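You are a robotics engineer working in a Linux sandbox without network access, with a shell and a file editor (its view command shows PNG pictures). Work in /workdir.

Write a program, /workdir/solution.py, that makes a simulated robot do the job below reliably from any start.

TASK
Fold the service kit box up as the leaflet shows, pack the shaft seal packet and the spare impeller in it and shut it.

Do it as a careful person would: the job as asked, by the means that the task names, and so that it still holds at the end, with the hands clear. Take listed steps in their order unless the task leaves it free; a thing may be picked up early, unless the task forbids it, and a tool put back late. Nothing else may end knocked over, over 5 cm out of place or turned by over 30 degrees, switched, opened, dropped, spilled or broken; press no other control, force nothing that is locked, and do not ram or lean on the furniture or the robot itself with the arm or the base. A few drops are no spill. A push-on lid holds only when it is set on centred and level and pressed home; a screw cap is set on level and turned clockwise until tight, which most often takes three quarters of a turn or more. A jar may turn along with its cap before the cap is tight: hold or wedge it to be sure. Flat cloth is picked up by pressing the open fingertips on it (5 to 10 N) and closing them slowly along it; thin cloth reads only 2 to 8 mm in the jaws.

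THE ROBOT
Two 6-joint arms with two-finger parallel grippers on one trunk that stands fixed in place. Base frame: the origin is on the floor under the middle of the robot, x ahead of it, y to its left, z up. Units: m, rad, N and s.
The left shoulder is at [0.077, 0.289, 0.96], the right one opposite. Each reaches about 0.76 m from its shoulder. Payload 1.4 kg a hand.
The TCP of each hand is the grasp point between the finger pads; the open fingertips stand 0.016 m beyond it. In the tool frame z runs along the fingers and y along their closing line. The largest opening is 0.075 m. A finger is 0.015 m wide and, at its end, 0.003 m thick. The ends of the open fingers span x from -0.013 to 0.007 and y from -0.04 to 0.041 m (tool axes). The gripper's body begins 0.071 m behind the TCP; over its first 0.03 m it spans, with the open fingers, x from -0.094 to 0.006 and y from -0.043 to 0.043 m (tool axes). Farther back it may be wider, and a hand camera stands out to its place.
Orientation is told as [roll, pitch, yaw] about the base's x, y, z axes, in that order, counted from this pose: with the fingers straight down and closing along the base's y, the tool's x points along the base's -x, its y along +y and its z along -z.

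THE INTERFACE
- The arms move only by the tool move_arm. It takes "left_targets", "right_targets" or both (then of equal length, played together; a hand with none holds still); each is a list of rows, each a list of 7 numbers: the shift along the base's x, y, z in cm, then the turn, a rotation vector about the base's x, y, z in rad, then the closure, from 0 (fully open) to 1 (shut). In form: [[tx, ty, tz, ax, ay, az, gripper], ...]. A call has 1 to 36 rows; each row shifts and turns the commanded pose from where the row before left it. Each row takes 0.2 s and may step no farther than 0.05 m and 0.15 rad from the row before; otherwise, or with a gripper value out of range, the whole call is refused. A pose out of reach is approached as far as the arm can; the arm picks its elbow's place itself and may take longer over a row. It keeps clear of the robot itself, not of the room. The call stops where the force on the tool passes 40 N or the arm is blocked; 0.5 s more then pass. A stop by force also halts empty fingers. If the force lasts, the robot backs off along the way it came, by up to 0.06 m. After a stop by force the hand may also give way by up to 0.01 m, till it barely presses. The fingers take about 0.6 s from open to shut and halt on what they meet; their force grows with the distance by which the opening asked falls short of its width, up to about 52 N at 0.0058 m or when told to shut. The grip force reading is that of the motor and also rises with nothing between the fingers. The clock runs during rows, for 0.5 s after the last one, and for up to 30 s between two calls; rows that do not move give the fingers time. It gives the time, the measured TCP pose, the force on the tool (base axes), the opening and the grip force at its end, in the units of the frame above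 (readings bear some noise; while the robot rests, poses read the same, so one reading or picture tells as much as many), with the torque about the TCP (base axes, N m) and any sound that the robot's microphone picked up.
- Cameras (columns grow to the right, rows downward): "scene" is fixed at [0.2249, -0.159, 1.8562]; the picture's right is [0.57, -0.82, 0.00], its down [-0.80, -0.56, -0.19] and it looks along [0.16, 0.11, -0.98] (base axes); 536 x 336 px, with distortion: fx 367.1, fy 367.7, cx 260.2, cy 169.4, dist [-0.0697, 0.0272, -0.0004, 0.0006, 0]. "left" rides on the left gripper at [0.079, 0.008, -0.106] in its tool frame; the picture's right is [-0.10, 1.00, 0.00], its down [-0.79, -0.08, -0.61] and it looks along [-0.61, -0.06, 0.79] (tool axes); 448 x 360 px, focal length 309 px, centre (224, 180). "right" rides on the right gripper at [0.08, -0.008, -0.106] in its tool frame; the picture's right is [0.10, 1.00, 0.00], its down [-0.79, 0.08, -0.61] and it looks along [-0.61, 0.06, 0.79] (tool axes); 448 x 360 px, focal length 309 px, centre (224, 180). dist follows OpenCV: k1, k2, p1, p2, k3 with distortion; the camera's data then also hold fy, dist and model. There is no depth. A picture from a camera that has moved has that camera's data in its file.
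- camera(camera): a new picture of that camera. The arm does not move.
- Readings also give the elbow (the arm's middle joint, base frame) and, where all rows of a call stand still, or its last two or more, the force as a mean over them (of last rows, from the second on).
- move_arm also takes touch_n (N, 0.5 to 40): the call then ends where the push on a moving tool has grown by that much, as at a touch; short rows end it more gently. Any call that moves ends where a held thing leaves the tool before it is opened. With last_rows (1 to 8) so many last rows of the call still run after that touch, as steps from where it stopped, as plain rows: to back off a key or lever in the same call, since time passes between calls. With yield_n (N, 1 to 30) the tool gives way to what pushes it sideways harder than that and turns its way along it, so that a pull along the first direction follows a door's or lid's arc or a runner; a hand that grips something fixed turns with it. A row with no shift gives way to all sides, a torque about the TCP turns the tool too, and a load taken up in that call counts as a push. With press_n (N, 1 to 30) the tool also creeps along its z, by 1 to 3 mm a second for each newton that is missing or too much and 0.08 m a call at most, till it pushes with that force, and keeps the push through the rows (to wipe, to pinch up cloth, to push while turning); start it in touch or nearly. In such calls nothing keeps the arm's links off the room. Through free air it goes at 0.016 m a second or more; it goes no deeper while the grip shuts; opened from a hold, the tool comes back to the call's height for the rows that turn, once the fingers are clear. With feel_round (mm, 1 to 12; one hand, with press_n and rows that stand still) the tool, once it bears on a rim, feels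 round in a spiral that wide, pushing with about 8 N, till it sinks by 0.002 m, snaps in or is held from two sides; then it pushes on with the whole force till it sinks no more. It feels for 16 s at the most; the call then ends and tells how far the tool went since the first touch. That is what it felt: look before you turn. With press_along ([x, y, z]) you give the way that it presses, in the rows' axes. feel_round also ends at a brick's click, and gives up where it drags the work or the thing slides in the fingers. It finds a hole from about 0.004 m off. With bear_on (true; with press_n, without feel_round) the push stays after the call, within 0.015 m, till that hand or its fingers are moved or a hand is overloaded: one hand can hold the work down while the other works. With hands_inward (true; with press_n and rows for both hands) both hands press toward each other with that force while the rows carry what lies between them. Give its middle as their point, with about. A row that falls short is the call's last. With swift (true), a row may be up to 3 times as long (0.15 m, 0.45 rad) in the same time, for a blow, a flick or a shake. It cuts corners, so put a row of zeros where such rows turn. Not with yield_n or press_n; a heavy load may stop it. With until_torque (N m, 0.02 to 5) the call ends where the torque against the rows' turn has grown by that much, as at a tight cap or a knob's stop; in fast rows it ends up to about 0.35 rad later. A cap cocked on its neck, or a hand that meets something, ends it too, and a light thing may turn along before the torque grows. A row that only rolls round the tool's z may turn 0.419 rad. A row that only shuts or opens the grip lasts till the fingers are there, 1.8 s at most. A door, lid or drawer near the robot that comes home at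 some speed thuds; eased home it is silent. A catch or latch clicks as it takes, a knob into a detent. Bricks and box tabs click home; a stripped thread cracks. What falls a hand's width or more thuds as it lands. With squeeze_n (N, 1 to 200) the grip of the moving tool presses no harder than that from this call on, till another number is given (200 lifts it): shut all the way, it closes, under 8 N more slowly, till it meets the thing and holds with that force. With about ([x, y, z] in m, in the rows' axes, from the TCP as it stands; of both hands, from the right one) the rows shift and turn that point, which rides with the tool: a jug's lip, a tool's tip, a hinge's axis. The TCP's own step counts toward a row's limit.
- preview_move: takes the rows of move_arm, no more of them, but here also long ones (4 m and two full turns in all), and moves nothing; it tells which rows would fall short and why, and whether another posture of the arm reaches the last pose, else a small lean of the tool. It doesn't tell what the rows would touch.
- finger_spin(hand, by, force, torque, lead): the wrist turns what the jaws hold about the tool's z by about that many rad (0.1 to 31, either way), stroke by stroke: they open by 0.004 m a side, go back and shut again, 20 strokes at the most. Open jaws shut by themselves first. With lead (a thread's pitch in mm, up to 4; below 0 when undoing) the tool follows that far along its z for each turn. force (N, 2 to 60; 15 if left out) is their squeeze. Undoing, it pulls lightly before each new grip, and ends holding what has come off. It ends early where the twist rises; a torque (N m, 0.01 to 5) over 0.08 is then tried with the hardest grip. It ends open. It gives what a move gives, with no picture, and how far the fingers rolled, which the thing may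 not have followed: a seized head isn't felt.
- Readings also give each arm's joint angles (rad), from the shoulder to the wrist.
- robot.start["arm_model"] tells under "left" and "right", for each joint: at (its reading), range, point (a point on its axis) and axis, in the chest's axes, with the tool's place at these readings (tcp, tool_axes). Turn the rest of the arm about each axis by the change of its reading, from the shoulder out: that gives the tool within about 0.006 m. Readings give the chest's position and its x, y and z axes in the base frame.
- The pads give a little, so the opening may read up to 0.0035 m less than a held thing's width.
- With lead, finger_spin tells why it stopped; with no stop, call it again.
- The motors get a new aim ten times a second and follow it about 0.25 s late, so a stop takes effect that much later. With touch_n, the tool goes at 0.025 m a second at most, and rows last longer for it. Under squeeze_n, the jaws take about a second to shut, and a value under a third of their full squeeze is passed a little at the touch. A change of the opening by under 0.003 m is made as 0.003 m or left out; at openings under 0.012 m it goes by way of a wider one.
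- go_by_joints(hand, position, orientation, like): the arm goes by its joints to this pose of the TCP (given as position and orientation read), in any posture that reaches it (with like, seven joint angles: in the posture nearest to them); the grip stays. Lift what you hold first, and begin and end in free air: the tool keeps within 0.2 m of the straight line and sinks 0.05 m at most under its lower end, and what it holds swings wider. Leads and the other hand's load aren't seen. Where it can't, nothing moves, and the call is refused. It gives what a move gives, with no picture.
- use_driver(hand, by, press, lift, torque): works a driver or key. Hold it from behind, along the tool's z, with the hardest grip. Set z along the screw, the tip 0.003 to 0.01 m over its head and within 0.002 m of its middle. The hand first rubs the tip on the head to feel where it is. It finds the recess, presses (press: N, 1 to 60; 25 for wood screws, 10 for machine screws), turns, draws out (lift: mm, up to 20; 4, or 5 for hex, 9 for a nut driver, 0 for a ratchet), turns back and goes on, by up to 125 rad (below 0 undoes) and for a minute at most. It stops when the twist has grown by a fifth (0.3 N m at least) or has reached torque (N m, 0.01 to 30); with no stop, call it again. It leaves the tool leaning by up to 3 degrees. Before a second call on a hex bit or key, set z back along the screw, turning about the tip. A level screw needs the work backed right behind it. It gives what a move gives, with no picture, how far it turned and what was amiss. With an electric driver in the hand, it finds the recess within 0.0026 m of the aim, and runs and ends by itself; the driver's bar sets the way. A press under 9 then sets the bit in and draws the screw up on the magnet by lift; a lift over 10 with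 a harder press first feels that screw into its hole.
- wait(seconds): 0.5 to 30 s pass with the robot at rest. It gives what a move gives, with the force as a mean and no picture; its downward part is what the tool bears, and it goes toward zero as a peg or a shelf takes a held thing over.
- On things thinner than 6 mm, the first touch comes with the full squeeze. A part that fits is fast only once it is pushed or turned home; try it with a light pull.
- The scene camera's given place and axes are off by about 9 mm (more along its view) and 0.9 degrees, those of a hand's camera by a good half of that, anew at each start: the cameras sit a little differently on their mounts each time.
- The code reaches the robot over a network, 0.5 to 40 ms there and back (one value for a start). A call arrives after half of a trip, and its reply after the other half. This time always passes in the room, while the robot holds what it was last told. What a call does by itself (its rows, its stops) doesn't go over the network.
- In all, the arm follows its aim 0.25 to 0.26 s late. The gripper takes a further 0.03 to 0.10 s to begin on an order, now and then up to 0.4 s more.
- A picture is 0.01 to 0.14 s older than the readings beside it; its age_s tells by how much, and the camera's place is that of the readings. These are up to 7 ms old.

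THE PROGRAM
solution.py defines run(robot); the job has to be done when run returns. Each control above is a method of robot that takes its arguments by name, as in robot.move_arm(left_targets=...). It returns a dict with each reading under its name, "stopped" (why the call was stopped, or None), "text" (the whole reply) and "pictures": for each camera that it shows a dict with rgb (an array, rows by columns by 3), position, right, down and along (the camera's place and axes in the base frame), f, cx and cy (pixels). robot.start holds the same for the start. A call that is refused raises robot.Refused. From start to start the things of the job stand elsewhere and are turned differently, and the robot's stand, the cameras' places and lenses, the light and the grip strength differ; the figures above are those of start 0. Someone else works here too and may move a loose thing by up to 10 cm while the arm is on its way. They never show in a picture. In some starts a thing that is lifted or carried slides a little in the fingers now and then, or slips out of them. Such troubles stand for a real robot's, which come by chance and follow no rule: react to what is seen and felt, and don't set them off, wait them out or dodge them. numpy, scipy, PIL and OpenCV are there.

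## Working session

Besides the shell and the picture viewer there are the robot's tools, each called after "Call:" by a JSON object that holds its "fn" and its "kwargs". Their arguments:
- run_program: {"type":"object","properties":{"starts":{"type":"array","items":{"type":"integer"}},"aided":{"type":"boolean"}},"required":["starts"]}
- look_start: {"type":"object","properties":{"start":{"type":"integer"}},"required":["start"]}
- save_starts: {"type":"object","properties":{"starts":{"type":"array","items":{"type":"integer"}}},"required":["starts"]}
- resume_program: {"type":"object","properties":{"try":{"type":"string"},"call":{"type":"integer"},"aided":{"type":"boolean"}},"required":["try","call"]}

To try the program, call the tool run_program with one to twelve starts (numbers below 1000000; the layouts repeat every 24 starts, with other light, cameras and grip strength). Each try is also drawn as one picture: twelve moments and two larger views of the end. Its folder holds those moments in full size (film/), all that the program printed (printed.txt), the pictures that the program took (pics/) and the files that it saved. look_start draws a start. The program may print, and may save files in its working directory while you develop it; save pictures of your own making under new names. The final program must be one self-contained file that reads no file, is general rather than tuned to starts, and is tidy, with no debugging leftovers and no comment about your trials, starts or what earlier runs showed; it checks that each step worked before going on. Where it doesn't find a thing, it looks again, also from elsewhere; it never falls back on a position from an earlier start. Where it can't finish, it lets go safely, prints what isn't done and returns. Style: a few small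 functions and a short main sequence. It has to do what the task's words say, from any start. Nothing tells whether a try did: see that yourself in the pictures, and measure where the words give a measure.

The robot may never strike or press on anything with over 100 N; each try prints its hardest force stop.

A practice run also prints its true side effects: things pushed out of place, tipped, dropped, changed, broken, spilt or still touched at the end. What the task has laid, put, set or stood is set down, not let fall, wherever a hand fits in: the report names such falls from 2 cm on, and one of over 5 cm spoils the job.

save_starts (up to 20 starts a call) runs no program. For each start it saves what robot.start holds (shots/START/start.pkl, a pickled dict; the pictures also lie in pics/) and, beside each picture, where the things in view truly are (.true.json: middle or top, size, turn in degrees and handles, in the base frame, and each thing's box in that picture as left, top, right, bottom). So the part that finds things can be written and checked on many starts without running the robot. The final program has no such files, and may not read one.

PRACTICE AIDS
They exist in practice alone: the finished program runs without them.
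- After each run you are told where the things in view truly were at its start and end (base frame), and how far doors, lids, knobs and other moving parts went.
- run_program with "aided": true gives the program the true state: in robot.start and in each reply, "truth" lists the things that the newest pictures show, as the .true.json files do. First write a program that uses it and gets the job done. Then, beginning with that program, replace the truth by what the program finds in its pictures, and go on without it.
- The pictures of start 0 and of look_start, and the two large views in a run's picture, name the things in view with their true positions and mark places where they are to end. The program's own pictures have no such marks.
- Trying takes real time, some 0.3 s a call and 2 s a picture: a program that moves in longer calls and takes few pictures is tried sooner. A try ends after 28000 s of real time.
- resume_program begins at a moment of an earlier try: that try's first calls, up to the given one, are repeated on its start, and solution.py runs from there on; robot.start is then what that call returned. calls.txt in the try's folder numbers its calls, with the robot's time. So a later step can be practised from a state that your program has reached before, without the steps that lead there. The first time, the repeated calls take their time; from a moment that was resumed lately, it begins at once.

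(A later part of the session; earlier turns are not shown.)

```bash
cd /workdir/dev; cat p5.py; cat devkit.py
```

```text
from p4 import *

# ---------------------------------------------------------------- the lid

FLAP_TORQUE = 190.0


def lift_lid(rig):
    """Take the lid by its raised flap and lift it, with the back wall, far enough for a finger to get behind it."""
    def route(slide, side, lean, backs=(0, 0, 30, 56)):
        stations = []
        for k, back in enumerate(backs):
            flap = np.clip(rig.belief.angle("flap"), 66, 76) + np.interp(back, (0, 56), (5, -10))
            R, t = panel_frame(rig, "flap", back=back, flap=flap)
            stations.append(Station(R @ vec(slide, FLAP + 22, CARD / 2) + t, jaws_across(Y, side, lean, back + flap - 90),
                                    0 if k else 66, TIP, None, min(back / 12, 1.3) * turn(X, back) @ Z))
        return stations

    choices = list(product((-35, 0, 35), (0, 180), range(-24, 25, 6)))
    name, choice = team_up(rig, choices, route, [(lean / 35) ** 2 + abs(slide) / 300 for slide, _, lean in choices],
                           grips(rig, ("side+", "side-"), 8, {"back": 60}, {"back": 80}, {"back": 95}))
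    first, *stations = route(*choice, np.r_[0, 2:57:6])
    rig.to(name, first.place - 30 * first.axes[:, 2], first.axes, width=first.opening)
    rig.to(name, first.place)
    rig.play()
    if not nip(rig, name):
        raise Stuck("the lid's flap was missed")
    for s in stations:
        rig.to(name, s.place, s.axes, s.force)
    rig.stay(name, 25)
    rig.play()
    rig.debug("held", name)
    back_off(rig, name, stations[5:])
    rig.jaws(name, 50)
    rig.to(name, stations[5].place + 50 * Z + 20 * Y)
    rig.play()
    rig.debug("lifted", name)
    rig.belief.expect("back", 20, 8)
    return name


def on_lid(rig, back, lid, radius, push, slide, axes):
    """The shut fingers on the lid's outer face, some way from its crease; they slide toward it as they push."""
    R, t = panel_frame(rig, "lid", back=back, lid=lid)
    place = R @ vec(slide, LID + radius, 0) + t
    if back + lid < 90:
        place = R @ vec(slide, FLAP, 0) + t - (FLAP - LID - radius) * Z
    return Station(place, axes, SHUT, TIP + 4 * np.sign(-axes[1, 1]) * Y, None, push * R @ (Z - 0.45 * (radius > 40) * Y))


def on_wall(side, slide, axes, force=0.0):
    """The shut fingers against the front wall (-1) or the back wall (1)."""
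    return Station(vec(slide, side * (END + CARD / 2), 43), axes, SHUT, TIP - 4 * side * np.sign(axes[1, 1]) * Y,
                   -side * Y, -side * force * Y)


def on_flap(rig, lid, flap, torque, slide, axes):
    """One finger on the flap's outer face, with the force that bends both it and the lid; the other is over the lid."""
    rest = rig.belief.angle("flap")
    flap = max(flap, rest + 3)
    R, t = panel_frame(rig, "flap", back=90, lid=lid, flap=flap)
    across = FLAP_TORQUE / 28 * min((flap - rest) / (0.575 * rest + 13), 1)
    along = (torque - across * (28 + 143 * np.cos(flap * DEG))) / (143 * np.sin(flap * DEG))
    return Station(R @ vec(slide, FLAP + 29, 0) + t, axes, 40, finger(-Y, axes, 41), None, R @ vec(0, along, across))


def push_back_up(rig, name):
    """While the other hand still holds the box, push the back wall upright and hold it till its crease has set."""
    def route(slide, side, lean, tilt, backs=(30, 60, 90)):
        stations = [on_lid(rig, back, 0, 125, 0, slide, jaws_across(Y, side, lean, tilt)) for back in backs]
        return [s._replace(force=1.3 * turn(X, back - 20) @ Z) for s, back in zip(stations, backs)]

    choice = best_route(rig, name, list(product((-35, 0, 35), (0, 180), range(-24, 25, 6), (-20, -27))), route)
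    stations = route(*choice, np.r_[rig.belief.angle("back") - 2:90:7, 90])
    stations.append(stations[-1]._replace(place=stations[-1].place - 12 * Y))
    rig.arms[name].point = stations[0].point
    rig.travel(name, stations[0].place + 90 * Z + 40 * Y, stations[0].axes, SHUT)
    rig.to(name, stations[0].place + 30 * Y)
    sweep(rig, {name: slack_start(stations)}, 30)
    back_off(rig, name, stations[3:])
    rig.to(name, stations[3].place + 70 * Z)
    withdraw(rig, name, other(name))
    rig.belief.expect("back", 42, 6)


def best_route(rig, name, choices, route):
    routes = [route(*choice) for choice in choices]
    score = rate(rig, name, np.array([[s.place for s in r] for r in routes]), np.array([[s.axes for s in r] for r in routes]),
                 np.array([s.force for s in routes[0]]), SHUT)[0] - [(c[2] / 35) ** 2 + abs(c[0]) / 300 for c in choices]
    print(name, round(score.max(), 2), choices[score.argmax()])
    return choices[score.argmax()]


# the angles of the back wall and the lid, how far from the lid's crease the finger pushes, and how hard
LOWER = [(42, 0, 125, 0), (54, 0, 125, 0.1), (64, 0, 125, 0.45), (74, 0, 125, 0.8), (83, 0, 125, 1.1), (90, 0, 125, 1.3),
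         (90, 5, 112, 1.4), (90, 12, 98, 2), (90, 20, 85, 2.7), (90, 28, 73, 3.15), (90, 36, 63, 3.65), (90, 43, 55, 4.2),
         (90, 48, 50, 4.6), (90, 54, 44, 5.2)]
# the same for a lid that has been down before and keeps its crease
LOWER_AGAIN = [(44, 50, 8, 0), (54, 50, 8, 0.5), (63, 50, 8, 1.5), (72, 50, 8, 2.5), (80, 50, 8, 3.5), (86, 50, 8, 4.2),
               (90, 50, 8, 4.6), (90, 51, 20, 4.4), (90, 53, 32, 4), (90, 55, 42, 3.6), (90, 56, 46, 3.6), (90, 57, 46, 3.6)]
# the angles of the lid and its flap, and the torque that the lid's crease puts up
TUCK = [(42, 54, 0), (53, 56, 0), (60, 62, 150), (60, 70, 200), (60, 78, 200), (61, 86, 205), (62, 94, 230), (63, 101, 250),
        (65, 105, 250), (69, 105, 250), (73, 103, 250), (77, 101, 250)]


def push_home(rig, name, slide, side, lean):
    """Once the flap is in, press the lid down with the finger that is over it. Returns the height to which it goes."""
    level = jaws_across(-Y, side, lean, 3)
    rig.arms[name].point = finger(Y, level, 41)
    rig.to(name, R=level, force=-5 * Z, width=56)
    rig.to(other(name), force=-1.5 * Y)
    rig.play(may_slip=True)
    rig.debug("shifted", name)
    rig.arms[name].point = finger(Y, level, 57)
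    rig.to(name, vec(slide, -35, 55), force=-7 * Z, speed=20)
    rig.to(name, force=-13 * Z)
    rig.stay(name, 40)
    rig.play(may_slip=True)
    rig.debug("pressed", name)
    return rig.at(name)[0][2]


def tuck_lid(rig):
    """One hand brings the lid down from behind and then backs the box, while the other tucks the flap in.

    Returns the height to which the lid's front could be pressed.
    """
    lowering = LOWER if rig.belief.angle("lid") < 25 else LOWER_AGAIN

    def rear_route(slide, side, lean, steps=[lowering[k] for k in (0, 5, 9, -1)]):
        axes = jaws_across(Y, side, lean, -27)
        return [on_lid(rig, *step, slide, axes) for step in steps] + [on_wall(1, slide, axes, 7)]

    def front_route(slide, side, lean, steps=[TUCK[k] for k in (0, 8, -1)]):
        axes = jaws_across(-Y, side, lean, -30)
        return [on_wall(-1, slide, axes)] + [on_flap(rig, *step, slide, axes) for step in steps]

    rear, front = sorted(HANDS, key=lambda name: -rig.local(rig.arms[name].shoulder)[1])
    choices = list(product((-20, 0, 20), (0, 180), range(-24, 25, 6)))
    pushing, tucking = best_route(rig, rear, choices, rear_route), best_route(rig, front, choices, front_route)
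    stop, start = front_route(*tucking)[0], rear_route(*pushing)[0]
    approach(rig, front, stop.place + 70 * Z - 30 * Y, stop.axes)
    approach(rig, rear, start.place + 90 * Z + 45 * Y, start.axes)
    (stop, *tuck), (*lower, backing) = front_route(*tucking, TUCK), rear_route(*pushing, lowering)
    for name, s, behind in ((front, stop, -18 * Y), (rear, lower[0], 35 * Y)):
        rig.jaws(name, SHUT)
        rig.arms[name].point = s.point
        rig.to(name, s.place + behind)
    rig.play()
    sweep(rig, {rear: lower[:12], front: [stop._replace(force=-0.6 * (s.force @ Y) * Y) for s in lower[:12]]}, 0)
    rig.to(front, stop.place - 35 * Y, force=0 * Z)
    rig.to(front, vec(tucking[0], -115, 165))
    rig.play()
    sweep(rig, {rear: (lower[11:] + lower[-1:] * 4)[:5], front: tuck[:1] * 3 + tuck[1:3]}, 0)
    round_corner = [backing._replace(place=backing.place + offset, normal=None, force=0 * Z)
                    for offset in (vec(0, -25, 45), vec(0, 30, 40), vec(0, 30, 0), vec(0, 10, 0))]
    sweep(rig, {rear: round_corner + [backing._replace(force=-(s.force[1] + 0.5) * Y) for s in tuck[2:]],
                front: tuck[2:3] * 4 + tuck[2:]}, 0)
    rig.debug("tucked", front)
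    _, y, z = rig.at(front)[0]
    height = push_home(rig, front, *tucking) if y > 3 - END and z < 68 else np.inf
    rig.to(rear, backing.place + 20 * Y, force=0 * Z)
    withdraw(rig, rear, front)
    return height


def lid_angle(rig):
    """The slope of the lid as seen from the side, 90 being level; 0 if the packet shows from above."""
    if find_in_box(rig, "packet", rig.overview("scene")):
        return 0
    for panel in ("back", "lid", "flap", "wing+", "wing-"):
        rig.belief.expect(panel, 90, 2)
    return review(rig, "lid") + rig.belief.angle("back") - 90


def press_lid(rig):
    """Press on the lid's front, and return the height to which it goes."""
    holds = pins(rig, np.array([vec(x, -35, 60) for x in (-30, 0, 30)]), opening=SHUT)
    scores = np.array([rate(rig, name, holds.tips[:, None], holds.axes[:, None], -HOLD * Z[None])[0] for name in HANDS])
    hand, j = np.unravel_index(scores.argmax(), scores.shape)
    take_hold(rig, HANDS[hand], holds, j)
    rig.stay(HANDS[hand], 30)
    rig.play()
    height = rig.at(HANDS[hand])[0][2]
    withdraw(rig, HANDS[hand])
    return height


def shut_lid(rig):
    flap = rig.belief.angle("flap")
    height = tuck_lid(rig)
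    for _ in range(3):
        angle = lid_angle(rig)
        if angle > 87 and height < 58:
            return
        if angle < 65:
            for panel, rest in (("back", 47), ("lid", 45), ("flap", flap)):
                rig.belief.expect(panel, rest, 8)
            raise Stuck("the lid has sprung open")
        height = press_lid(rig)
    raise Stuck("the lid does not go right down")
import sys,os,pickle,glob,time,numpy as np,cv2
np.set_printoptions(precision=1,suppress=True,linewidth=220)
SHORT={'left side':'side-','right side':'side+','left front ear':'front ear-','right front ear':'front ear+','left back ear':'back ear-','right back ear':'back ear+',
 'front wall':'front','wall top':'top','inner wall':'inner','back wall':'back','lid':'lid','lid flap':'flap','left lid wing':'wing-','right lid wing':'wing+'}
AB={'side-':'s-','side+':'s+','front ear-':'fe-','front ear+':'fe+','back ear-':'be-','back ear+':'be+','front':'fr','top':'tp','inner':'in','back':'bk','lid':'ld','flap':'fl','wing-':'w-','wing+':'w+'}
class Spy:
    "wraps the robot: counts calls, keeps the truth"
    def __init__(s,robot):
        s.r=robot; s.start=robot.start; s.Refused=robot.Refused; s.T={}; s.n=0; s.pics=[]; s.take(robot.start)
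    def take(s,r):
        if 'clock' in r: s.clock=r['clock']
        if 'left_position' in r: s.last=r
        t=r.get('truth',[]); t=t if isinstance(t,list) else t['things']
        for x in t: n=x['name'].replace('service kit box ',''); s.T[SHORT.get(n,n)]=x
    def __getattr__(s,k):
        f=getattr(s.r,k)
        def g(**kw):
            r=f(**kw); s.n+=1; s.take(r)
            if k!='preview_move':
                odd=[l for l in r['text'].split('\n') if l and not l.startswith(('stops so far','left_','right_','clock','chest','left joints','right joints'))]
                if odd and k!='camera': print('   !',s.n,str(odd)[:300])
            if k=='camera': s.pics.append(dict(n=s.n,cam=kw['camera'],pic=r['pictures'][kw['camera']],r={a:b for a,b in s.last.items() if a.startswith(('left_','right_'))},T=dict(s.T)))
            return r
        return g
    def ang(s,n): return s.T[n]['now']
    def box(s): b=s.T['service kit box']; return np.array(b['centre'])*1000,b['yaw']
def show(rig,tag,hands='',est=False):
    s=rig.robot; o=[f'{s.n} {tag}']
    for h,a in rig.arms.items():
        if h[0] in hands: o.append(f"{h[0]}:"+'%.0f,%.0f,%.0f'%tuple(rig.at(h)[0])+' P%.0f,%.0f,%.0f'%tuple(rig.push(h))+f" w{a.opening:.1f} g{s.last[h+'_grasp_force']:.0f}")
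    if 'service kit box' in s.T:
        c,y=s.box(); b=np.r_[c,y,s.T['service kit box']['tilt']]; old=s.__dict__.setdefault('old',{})
        if est or np.abs(b-old.get('b',0)).max()>2.5: o.append(f"box{c.round().astype(int)} {y:.0f} t{b[4]:.0f}"); old['b']=b
        for n,t in s.T.items():
            if 'now' in t and (abs(t['now']-old.get(n,0))>1 or est and abs(t['now'])>1.5): o.append(f"{AB[n]}={t['now']:.0f}"); old[n]=t['now']
    if est: o.append(f"| est{rig.belief.x[:4]} "+' '.join(f"{AB[n]}={rig.belief.angle(n):.0f}" for n in AB if abs(rig.belief.angle(n))>0.9))
    print(*o)
def key(r): return f"{r['clock']:.1f}_"+'_'.join(f'{v:.3f}' for v in list(r['left_position'])+list(r['right_position']))
def staged(robot,Rig,stages):
    "runs the stages; after each one a checkpoint is saved, which a resumed run picks up"
    sys.stdout=open('log.txt','w',buffering=1)
    spy=Spy(robot); first=0; rig=None
    if robot.start['clock']>0:
        best=None
        for f in glob.glob('/workdir/dev/ck/*.key'):
            v=np.loadtxt(f); d=abs(v[0]-spy.clock)*0.003+np.abs(v[1:]-np.r_[spy.last['left_position'],spy.last['right_position']]).sum()
            if best is None or d<best[0]: best=(d,f)
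        print('resume',best); rig,name,spy.T,spy.n=pickle.load(open(best[1][:-4]+'.pkl','rb')); rig.robot=spy; spy.take(robot.start); rig.note(robot.start)
        for h,a in rig.arms.items(): a.cal=rig.belief.x[rig.belief.CAL[h]]; a.rewind(a.state())
        first=[f.__name__ for f in stages].index(name)+1
    else: rig=Rig(spy)
    try:
        for f in stages[first:]:
            f(rig); spy.take(spy.wait(seconds=0.5)); show(rig,'== '+f.__name__,est=True)
            rig.robot=None; p=f"/workdir/dev/ck/{os.path.basename(os.getcwd())}_{f.__name__}"
            pickle.dump((rig,f.__name__,spy.T,spy.n),open(p+'.pkl','wb')); rig.robot=spy
            np.savetxt(p+'.key',np.r_[spy.clock,spy.last['left_position'],spy.last['right_position']])
    except Exception:
        import traceback; print(traceback.format_exc()[-1500:]); show(rig,'failed','lr',True)
    pickle.dump(spy.pics,open('pics.pkl','wb'))
```

```bash
cd /workdir; python dev/build.py; cat dev/build.py; wc dev/final.py; python -m pyflakes dev/final.py 2>&1 | head; sed -n 1,330p dev/final.py
```

```text
2403 lines; longest 139 42 over 120
"build the self-contained solution: python dev/build.py -> dev/final.py"
import re,ast
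src=[open(f'/workdir/dev/{n}.py').read() for n in 'p1 p1b p2 p3 p4 p5 p6'.split()]
head,rest=src[0].split('import cv2',1)
body=[]
for s in ['import cv2'+rest]+src[1:]:
    L=[l for l in s.split('\n') if not re.match(r'(from \S+ )?import ',l)]
    L=[l for l in L if not (l.strip().startswith(('rig.debug(','print(','self.debug(')) and 'Not done' not in l) and not l.endswith('# dev')]
    body.append('\n'.join(L).strip('\n'))
out=head+'''import re
from collections import namedtuple
from contextlib import suppress
from itertools import product

import cv2
import numpy as np
from scipy.ndimage import gaussian_filter, map_coordinates
from scipy.spatial.distance import cdist
from scipy.spatial.transform import Rotation

'''+'\n\n\n'.join(body)+'\n'
ast.parse(out); open('/workdir/dev/final.py','w').write(out)
t=ast.parse(out); names=[n.id for n in ast.walk(t) if isinstance(n,ast.Name) and isinstance(n.ctx,ast.Load)]+[n.attr for n in ast.walk(t) if isinstance(n,ast.Attribute) and isinstance(n.ctx,ast.Load)]
for n in ast.walk(t):
    if isinstance(n,(ast.FunctionDef,ast.ClassDef)) and n.name not in names and not n.name.startswith('__') and n.name!='run': print('unused',n.name)
    if isinstance(n,ast.FunctionDef):
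        st={x.id for x in ast.walk(n) if isinstance(x,ast.Name) and isinstance(x.ctx,ast.Store)}|{a.arg for a in n.args.args}; ld={x.id for x in ast.walk(n) if isinstance(x,ast.Name) and isinstance(x.ctx,ast.Load)}
        for v in st-ld-{'_','self'}: print('unused in',n.name,v)
for n in t.body:
    if isinstance(n,ast.Assign):
        for x in ast.walk(n):
            if isinstance(x,ast.Name) and isinstance(x.ctx,ast.Store) and x.id not in names and x.id!='_': print('unused',x.id)
print(len(out.split('\n')),'lines; longest',max(map(len,out.split('\n'))),sum(len(l)>120 for l in out.split('\n')),'over 120')
  2402  15163 114606 dev/final.py
python3.13: No module named pyflakes
"""Fold the service kit box, pack the seal packet and the impeller in it, and shut it.

Lengths are in mm, angles in degrees (joint angles in rad), forces in N. The box frame has its origin on the
table under the middle of the base, X toward a side wall, Y toward the lid and Z up.
"""
import re
from collections import namedtuple
from contextlib import suppress
from itertools import product

import cv2
import numpy as np
from scipy.ndimage import gaussian_filter, map_coordinates
from scipy.spatial.distance import cdist
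from scipy.spatial.transform import Rotation

DEG = np.pi / 180
X, Y, Z = np.eye(3)
HANDS = ("left", "right")
TABLE = 740.0


class Stuck(Exception):
    """A step cannot be completed."""


# ---------------------------------------------------------------- geometry

def vec(*v):
    return np.array(v, float)


def unit(v):
    return v / np.linalg.norm(v, axis=-1, keepdims=True)


def expm(v):
    return Rotation.from_rotvec(v).as_matrix()


def logm(R):
    return Rotation.from_matrix(R).as_rotvec()


def turn(axis, degrees):
    return expm(axis * degrees * DEG)


def heading(degrees):
    return vec(np.cos(degrees * DEG), np.sin(degrees * DEG), 0)


def bearing(direction):
    return np.arctan2(direction[1], direction[0]) / DEG


def upright(camera_side):
    """Tool axes with the fingers straight down and the camera toward the given heading."""
    x = heading(camera_side)
    return np.stack([x, np.cross(-Z, x), -Z], 1)


class View:
    """A pinhole camera with its picture."""

    def __init__(self, picture, position=None, axes=None):
        self.rgb = picture["rgb"].astype(np.float32)
        self.position = 1000 * np.array(picture["position"]) if position is None else position
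        self.axes = np.stack([picture[k] for k in ("right", "down", "along")], 1) if axes is None else axes
        self.focal = vec(picture["f"], picture.get("fy", picture["f"]))
        self.centre = vec(picture["cx"], picture["cy"])
        self.dist = picture.get("dist")

    def project(self, points):
        local = (points - self.position) @ self.axes
        xy = local[..., :2] / np.maximum(local[..., 2:], 1)
        if self.dist is not None:
            k1, k2, p1, p2, k3 = self.dist[:5]
            x, y = xy[..., 0], xy[..., 1]
            r2 = np.minimum(x * x + y * y, 2)
            radial = 1 + r2 * (k1 + r2 * (k2 + r2 * k3))
            xy = np.stack([x * radial + 2 * p1 * x * y + p2 * (r2 + 2 * x * x),
                           y * radial + 2 * p2 * x * y + p1 * (r2 + 2 * y * y)], -1)
        return xy * self.focal + self.centre


def tones(view):
    """Warmth (red over blue), lightness and yellowness (green over both) of every pixel, as logarithms."""
    red, green, blue = np.moveaxis(np.log(gaussian_filter(view.rgb, (0.7, 0.7, 0)) + 4), -1, 0)
    return red - blue, (red + green + blue) / 3, green - (red + blue) / 2


def peak(before, middle, after):
    """Where a parabola through three values has its top, counted from the middle one."""
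    return np.clip(0.5 * (before - after) / np.minimum(before - 2 * middle + after, -1e-6), -1, 1)


def sample(image, uv, outside=0.0):
    return map_coordinates(image, [uv[..., 1], uv[..., 0]], order=1, cval=outside)


# ---------------------------------------------------------------- the blank

CARD = 3.0
SIDE, EAR, END, LID, FLAP, WING = 86.5, 73.2, 76.6, 129.7, 272.0, 82.0


def blank_panels():
    """name: (parent, point on the crease, folding axis, outline), all as the blank lies flat."""
    def both(half):
        return half + [(-x, y) for x, y in half[::-1]]

    panels = {
        "base": (None, (0, 0), X, both([(SIDE, -END), (SIDE, END)])),
        "front": ("base", (0, -END), -X, both([(88, -129.6), (88, -END)])),
        "top": ("front", (0, -129.6), -X, both([(86, -136.5), (86, -129.6)])),
        "inner": ("top", (0, -136.5), -X, both([(81.2, -185.8), (84.4, -136.5)])),
        "back": ("base", (0, END), X, both([(88, END), (88, LID)])),
        "lid": ("back", (0, LID), X, both([(WING, LID), (WING, FLAP)])),
        "flap": ("lid", (0, FLAP), X, both([(74, FLAP), (62, 316.7)])),
    }
    for m, tag in ((1, "+"), (-1, "-")):
        panels["side" + tag] = ("base", (m * SIDE, 0), -m * Y,
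                                [(m * x, y) for x, y in ((SIDE, -EAR), (140, -EAR), (140, EAR), (SIDE, EAR))])
        for n, end in ((-1, "front"), (1, "back")):
            outline = ((90, EAR), (138, EAR), (138, 112), (128, 132), (90, 132))
            panels[f"{end} ear{tag}"] = ("side" + tag, (0, n * EAR), n * X, [(m * x, n * y) for x, y in outline])
        outline = ((WING, 135.5), (92, 137.5), (103, 146), (116, 163.5), (127.5, 184), (127.5, 247), (WING, 265.5))
        panels["wing" + tag] = ("lid", (m * WING, 0), -m * Y, [(m * x, y) for x, y in outline])
    return panels


PANELS = blank_panels()
NAMES = list(PANELS)


def blank_edges(spacing=4.0):
    """Points along the outlines, less the inner wall's tabs, with the outline's direction and the panel."""
    rows = []
    for i, (*_, outline) in enumerate(PANELS.values()):
        for a, b in zip(np.array(outline), np.roll(outline, -1, 0)):
            for u in np.arange(3, np.linalg.norm(b - a) - 2, spacing):
                x, y = a + u * unit(b - a)
                if not (y < -185 and 27 < abs(x) < 68):
                    rows.append([x, y, CARD / 2, *unit(b - a), 0, i])
    rows = np.array(rows)
    return rows[:, :3], rows[:, 3:6], rows[:, 6].astype(int)


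EDGE_POINT, EDGE_ALONG, EDGE_PANEL = blank_edges()
PRISMS = [np.array([(x, y, z) for x, y in outline for z in (0, CARD)]) for *_, outline in PANELS.values()]
MOVES = np.eye(len(NAMES), dtype=bool)
for _i, (_parent, *_) in enumerate(PANELS.values()):
    if _parent:
        MOVES[_i] |= MOVES[NAMES.index(_parent)]


def fold_up(origin, yaw, angles):
    """Rotation and shift of every panel, and point and axis of its crease, for the given crease angles."""
    rotations, shifts, points, axes = [], [], [], []
    for (parent, point, axis, _), angle in zip(PANELS.values(), angles):
        i = NAMES.index(parent) if parent else None
        R, t = (rotations[i], shifts[i]) if parent else (turn(Z, yaw), origin)
        point = vec(*point, CARD / 2)
        points.append(R @ point + t)
        axes.append(R @ axis)
        rotations.append(R @ turn(axis, angle if parent else 0))
        shifts.append(points[-1] - rotations[-1] @ point)
    return tuple(map(np.array, (rotations, shifts, points, axes)))


def box_outline(origin, yaw, angles):
    """Points along the edges of every panel."""
    rotations, shifts = fold_up(origin, yaw, angles)[:2]
    return np.einsum("nij,nj->ni", rotations[EDGE_PANEL], EDGE_POINT) + shifts[EDGE_PANEL]


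def box_hulls(origin, yaw, angles):
    """The corners of every panel."""
    return [prism @ R.T + t for R, t, prism in zip(*fold_up(origin, yaw, angles)[:2], PRISMS)]


# ---------------------------------------------------------------- the arms

LINKS = np.array([[0, 0, 0], [20, 0, 0], [0, 0, 264], [-60, 0, 245], [0, 0, 74], [0, 0, 0]], float)
JOINT_AXES = np.array([Z, Y, Y, Y, X, Z])
WRIST_TO_TCP = vec(44, 0, 166.3)
JOINT_LOW = vec(-2.58, -1.53, 0.3, -1.536, -1.53, -2.059)
JOINT_HIGH = vec(2.58, 2.05, 3.05, 1.536, 1.53, 2.059)
STIFFNESS = 1000 * vec(80, 80, 80, 10, 10, 10)
FRICTION = vec(0.003, 0.013, 0.009, 0.007, 0.0085, 0.007)
DROOP = vec(0, 0.003, -0.007, 0.003, 0, 0)
TIP = vec(0, 0, 16)
OPEN = 75.0


def chain(shoulder, joints):
    """TCP, tool axes, and the axis and a point of every joint, for any number of postures."""
    turns = expm((JOINT_AXES * joints[..., None]).reshape(-1, 3)).reshape(*joints.shape, 3, 3)
    R, p, axes, points = np.broadcast_to(np.eye(3), turns[..., 0, :, :].shape), shoulder, [], []
    for k in range(6):
        p = p + R @ LINKS[k]
        axes.append(R @ JOINT_AXES[k])
        points.append(p)
        R = R @ turns[..., k, :, :]
    return p + R @ WRIST_TO_TCP, R, np.stack(axes, -2), np.stack(points, -2)


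def solve(shoulder, tcp, R):
    """Joint angles for any number of poses, and the margin (rad) that each keeps to the arm's limits."""
    wrist = tcp - R @ WRIST_TO_TCP - shoulder
    swing = np.arctan2(wrist[..., 1], wrist[..., 0])
    c, s = np.cos(swing)[..., None], np.sin(swing)[..., None]
    ahead, aside = c * R[..., 0, :] + s * R[..., 1, :], c * R[..., 1, :] - s * R[..., 0, :]
    pitch = np.arctan2(ahead[..., 2], R[..., 2, 2]) % (2 * np.pi)
    out = np.hypot(wrist[..., 0], wrist[..., 1]) - LINKS[1, 0] - LINKS[4, 2] * np.sin(pitch)
    up = wrist[..., 2] - LINKS[4, 2] * np.cos(pitch)
    upper, fore = LINKS[2, 2], np.linalg.norm(LINKS[3])
    stretch = (out ** 2 + up ** 2 - upper ** 2 - fore ** 2) / (2 * upper * fore)
    bend = np.arccos(np.clip(stretch, -1, 1))
    lift = np.arctan2(out, up) - np.arctan2(fore * np.sin(bend), upper + fore * np.cos(bend))
    elbow = bend - np.arctan2(LINKS[3, 0], LINKS[3, 2])
    joints = np.stack([swing, lift, elbow, pitch - lift - elbow, -np.arcsin(np.clip(aside[..., 2], -1, 1)),
                       np.arctan2(aside[..., 0], aside[..., 1])], -1)
    margin = np.minimum(joints - JOINT_LOW, JOINT_HIGH - joints).min(-1)
    return joints, np.minimum(margin, 2 * (0.98 - stretch))


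# balls that cover an open hand, from its TCP: fingers, body, camera; the last five radii are for wrist and arm
BALLS = np.array([[0, 38, 6], [0, -38, 6], [-31, 35, -51], [-31, -35, -51], [-52, 0, -82], [-40, 0, -142],
                  [88, 0, -122], [25, 0, -118]], float)
RADII = vec(10, 10, 37, 37, 55, 38, 22, 18, 44, 54, 48, 98, 48)


def other(name):
    return HANDS[name == "left"]


def balls_of(shoulder, joints, opening):
    tcp, R, axes, points = chain(shoulder, joints)
    hand = tcp[..., None, :] + (opening / OPEN * Y + X + Z) * BALLS @ R.swapaxes(-1, -2)
    root, elbow, knuckle, wrist = (points[..., k, :] for k in range(1, 5))
    arm = [0.16 * knuckle + 0.84 * wrist - 70 * axes[..., 4, :], knuckle, 0.43 * elbow + 0.57 * knuckle,
           elbow + 0.31 * np.cross(knuckle - elbow, axes[..., 2, :]), (root + elbow) / 2]
    return np.concatenate([hand, np.stack(arm, -2)], -2)


def gravity_load(shoulder, joints):
    """The weight's torque on each joint, scaled to about one."""
    tcp, R, axes, points = chain(shoulder, joints)
    masses = ((1.0, points[1:3].mean(0), 2), (1.0, points[2:4].mean(0), 3), (0.85, points[4], 4),
              (0.7, tcp + R @ vec(-40, 0, -110), 6))
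    torque = sum((np.arange(6) < n) * np.sum(np.cross(at - points, -9.81 * kg * Z) * axes, 1) for kg, at, n in masses)
    return torque / vec(1000, 6000, 3000, 1000, 1000, 1000)


class Arm:
    """One arm: its readings, its calibration, and the rows that bring a point of the hand to a goal."""

    # joint offsets, sag of four joints, camera shift and camera turn
    SPREAD = np.r_[[1.3 * DEG] * 3, [2 * DEG] * 3, [0.5 * DEG] * 4, [5.0] * 3, [0.5 * DEG] * 3]
    USUAL = np.r_[[0] * 6, vec(0.5, 0.2, 1.0, 1.0) * DEG, [0] * 6]

    def __init__(self, name, start, calibration):
        self.name, self.cal = name, calibration
        self.shoulder = 1000 * np.array(start["chest position"]) + vec(60, 300 if name == "left" else -300, 0)
        self.read(start)
        tcp, R = chain(self.shoulder, self.joints)[:2]
        view = View(start["pictures"][name])
        self.mount = (view.position - tcp) @ R, R.T @ view.axes
        self.point, self.width = TIP, self.opening
        self.rest()

    def read(self, reply):
        R = Rotation.from_euler("xyz", reply[self.name + "_orientation"]).as_matrix() @ upright(180)
        self.joints = solve(self.shoulder, 1000 * np.array(reply[self.name + "_position"]), R)[0]
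        self.opening = 1000 * reply[self.name + "_gripper_width"]

    def rest(self):
        """Take the measured posture as the commanded one."""
        self.aim, self.sent = self.joints, self.joints
        self.sliding, self.force = np.zeros(6), np.zeros(3)
        self.rows, self.done = [], self.state()

    def state(self):
        return self.aim, self.sent, self.sliding, self.force, self.width

    def rewind(self, state):
        """Forget the queued rows and go on from an earlier command."""
        self.aim, self.sent, self.sliding, self.force, self.width = self.done = state
        self.rows = []

    def queue(self, step, count):
        """Add rows that share a step of the commanded pose, each with the command that it leads to."""
        closure = float(np.clip(1 - self.width / OPEN, 0, 1))
        self.rows += [([*map(float, step / count), closure], self.state()) for _ in range(count)]

    def slack(self, joints):
        return self.cal[:6] + np.r_[0, self.cal[6:10], 0] * gravity_load(self.shoulder, joints)

    def pose(self, joints=None):
        """Where the chosen point of the hand truly is, and the tool axes."""
        joints = self.joints if joints is None else joints
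        tcp, R = chain(self.shoulder, joints + self.slack(joints))[:2]
        return tcp + R @ self.point, R

    def camera(self):
        """Place and axes of the hand camera, and how both change with the calibration."""
        tcp, R, axes, points = chain(self.shoulder, self.joints + self.slack(self.joints))
        position = tcp + R @ (self.mount[0] + self.cal[10:13])
        twists = np.c_[np.cross(axes, position - points), axes]
        sag = (twists * gravity_load(self.shoulder, self.joints)[:, None])[1:5]
        change = np.r_[twists, sag, np.kron(np.eye(2), R.T)]
        return position, R @ expm(self.cal[13:16]) @ self.mount[1], change.T

    def push(self):
        """The force that the hand exerts, from how far the joints are held back."""
        tcp, R, axes, points = chain(self.shoulder, self.joints)
        lever = np.cross(axes, tcp + R @ self.point - points) / (STIFFNESS * FRICTION)[:, None]
        lag = (self.sent - self.joints - DROOP) / FRICTION - 0.7 * self.sliding
        return np.linalg.lstsq(lever, lag, rcond=None)[0]

    def balls(self):
        """The balls that cover the arm, as it stands and as it is commanded."""
        return balls_of(self.shoulder, np.array([self.joints, self.sent]), self.opening)

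    def give(self, direction):
        """How far the hand is held back for each newton that it exerts in a direction."""
        tcp, R, axes, points = chain(self.shoulder, self.aim)
        lever = np.cross(axes, tcp + R @ self.point - points)
```

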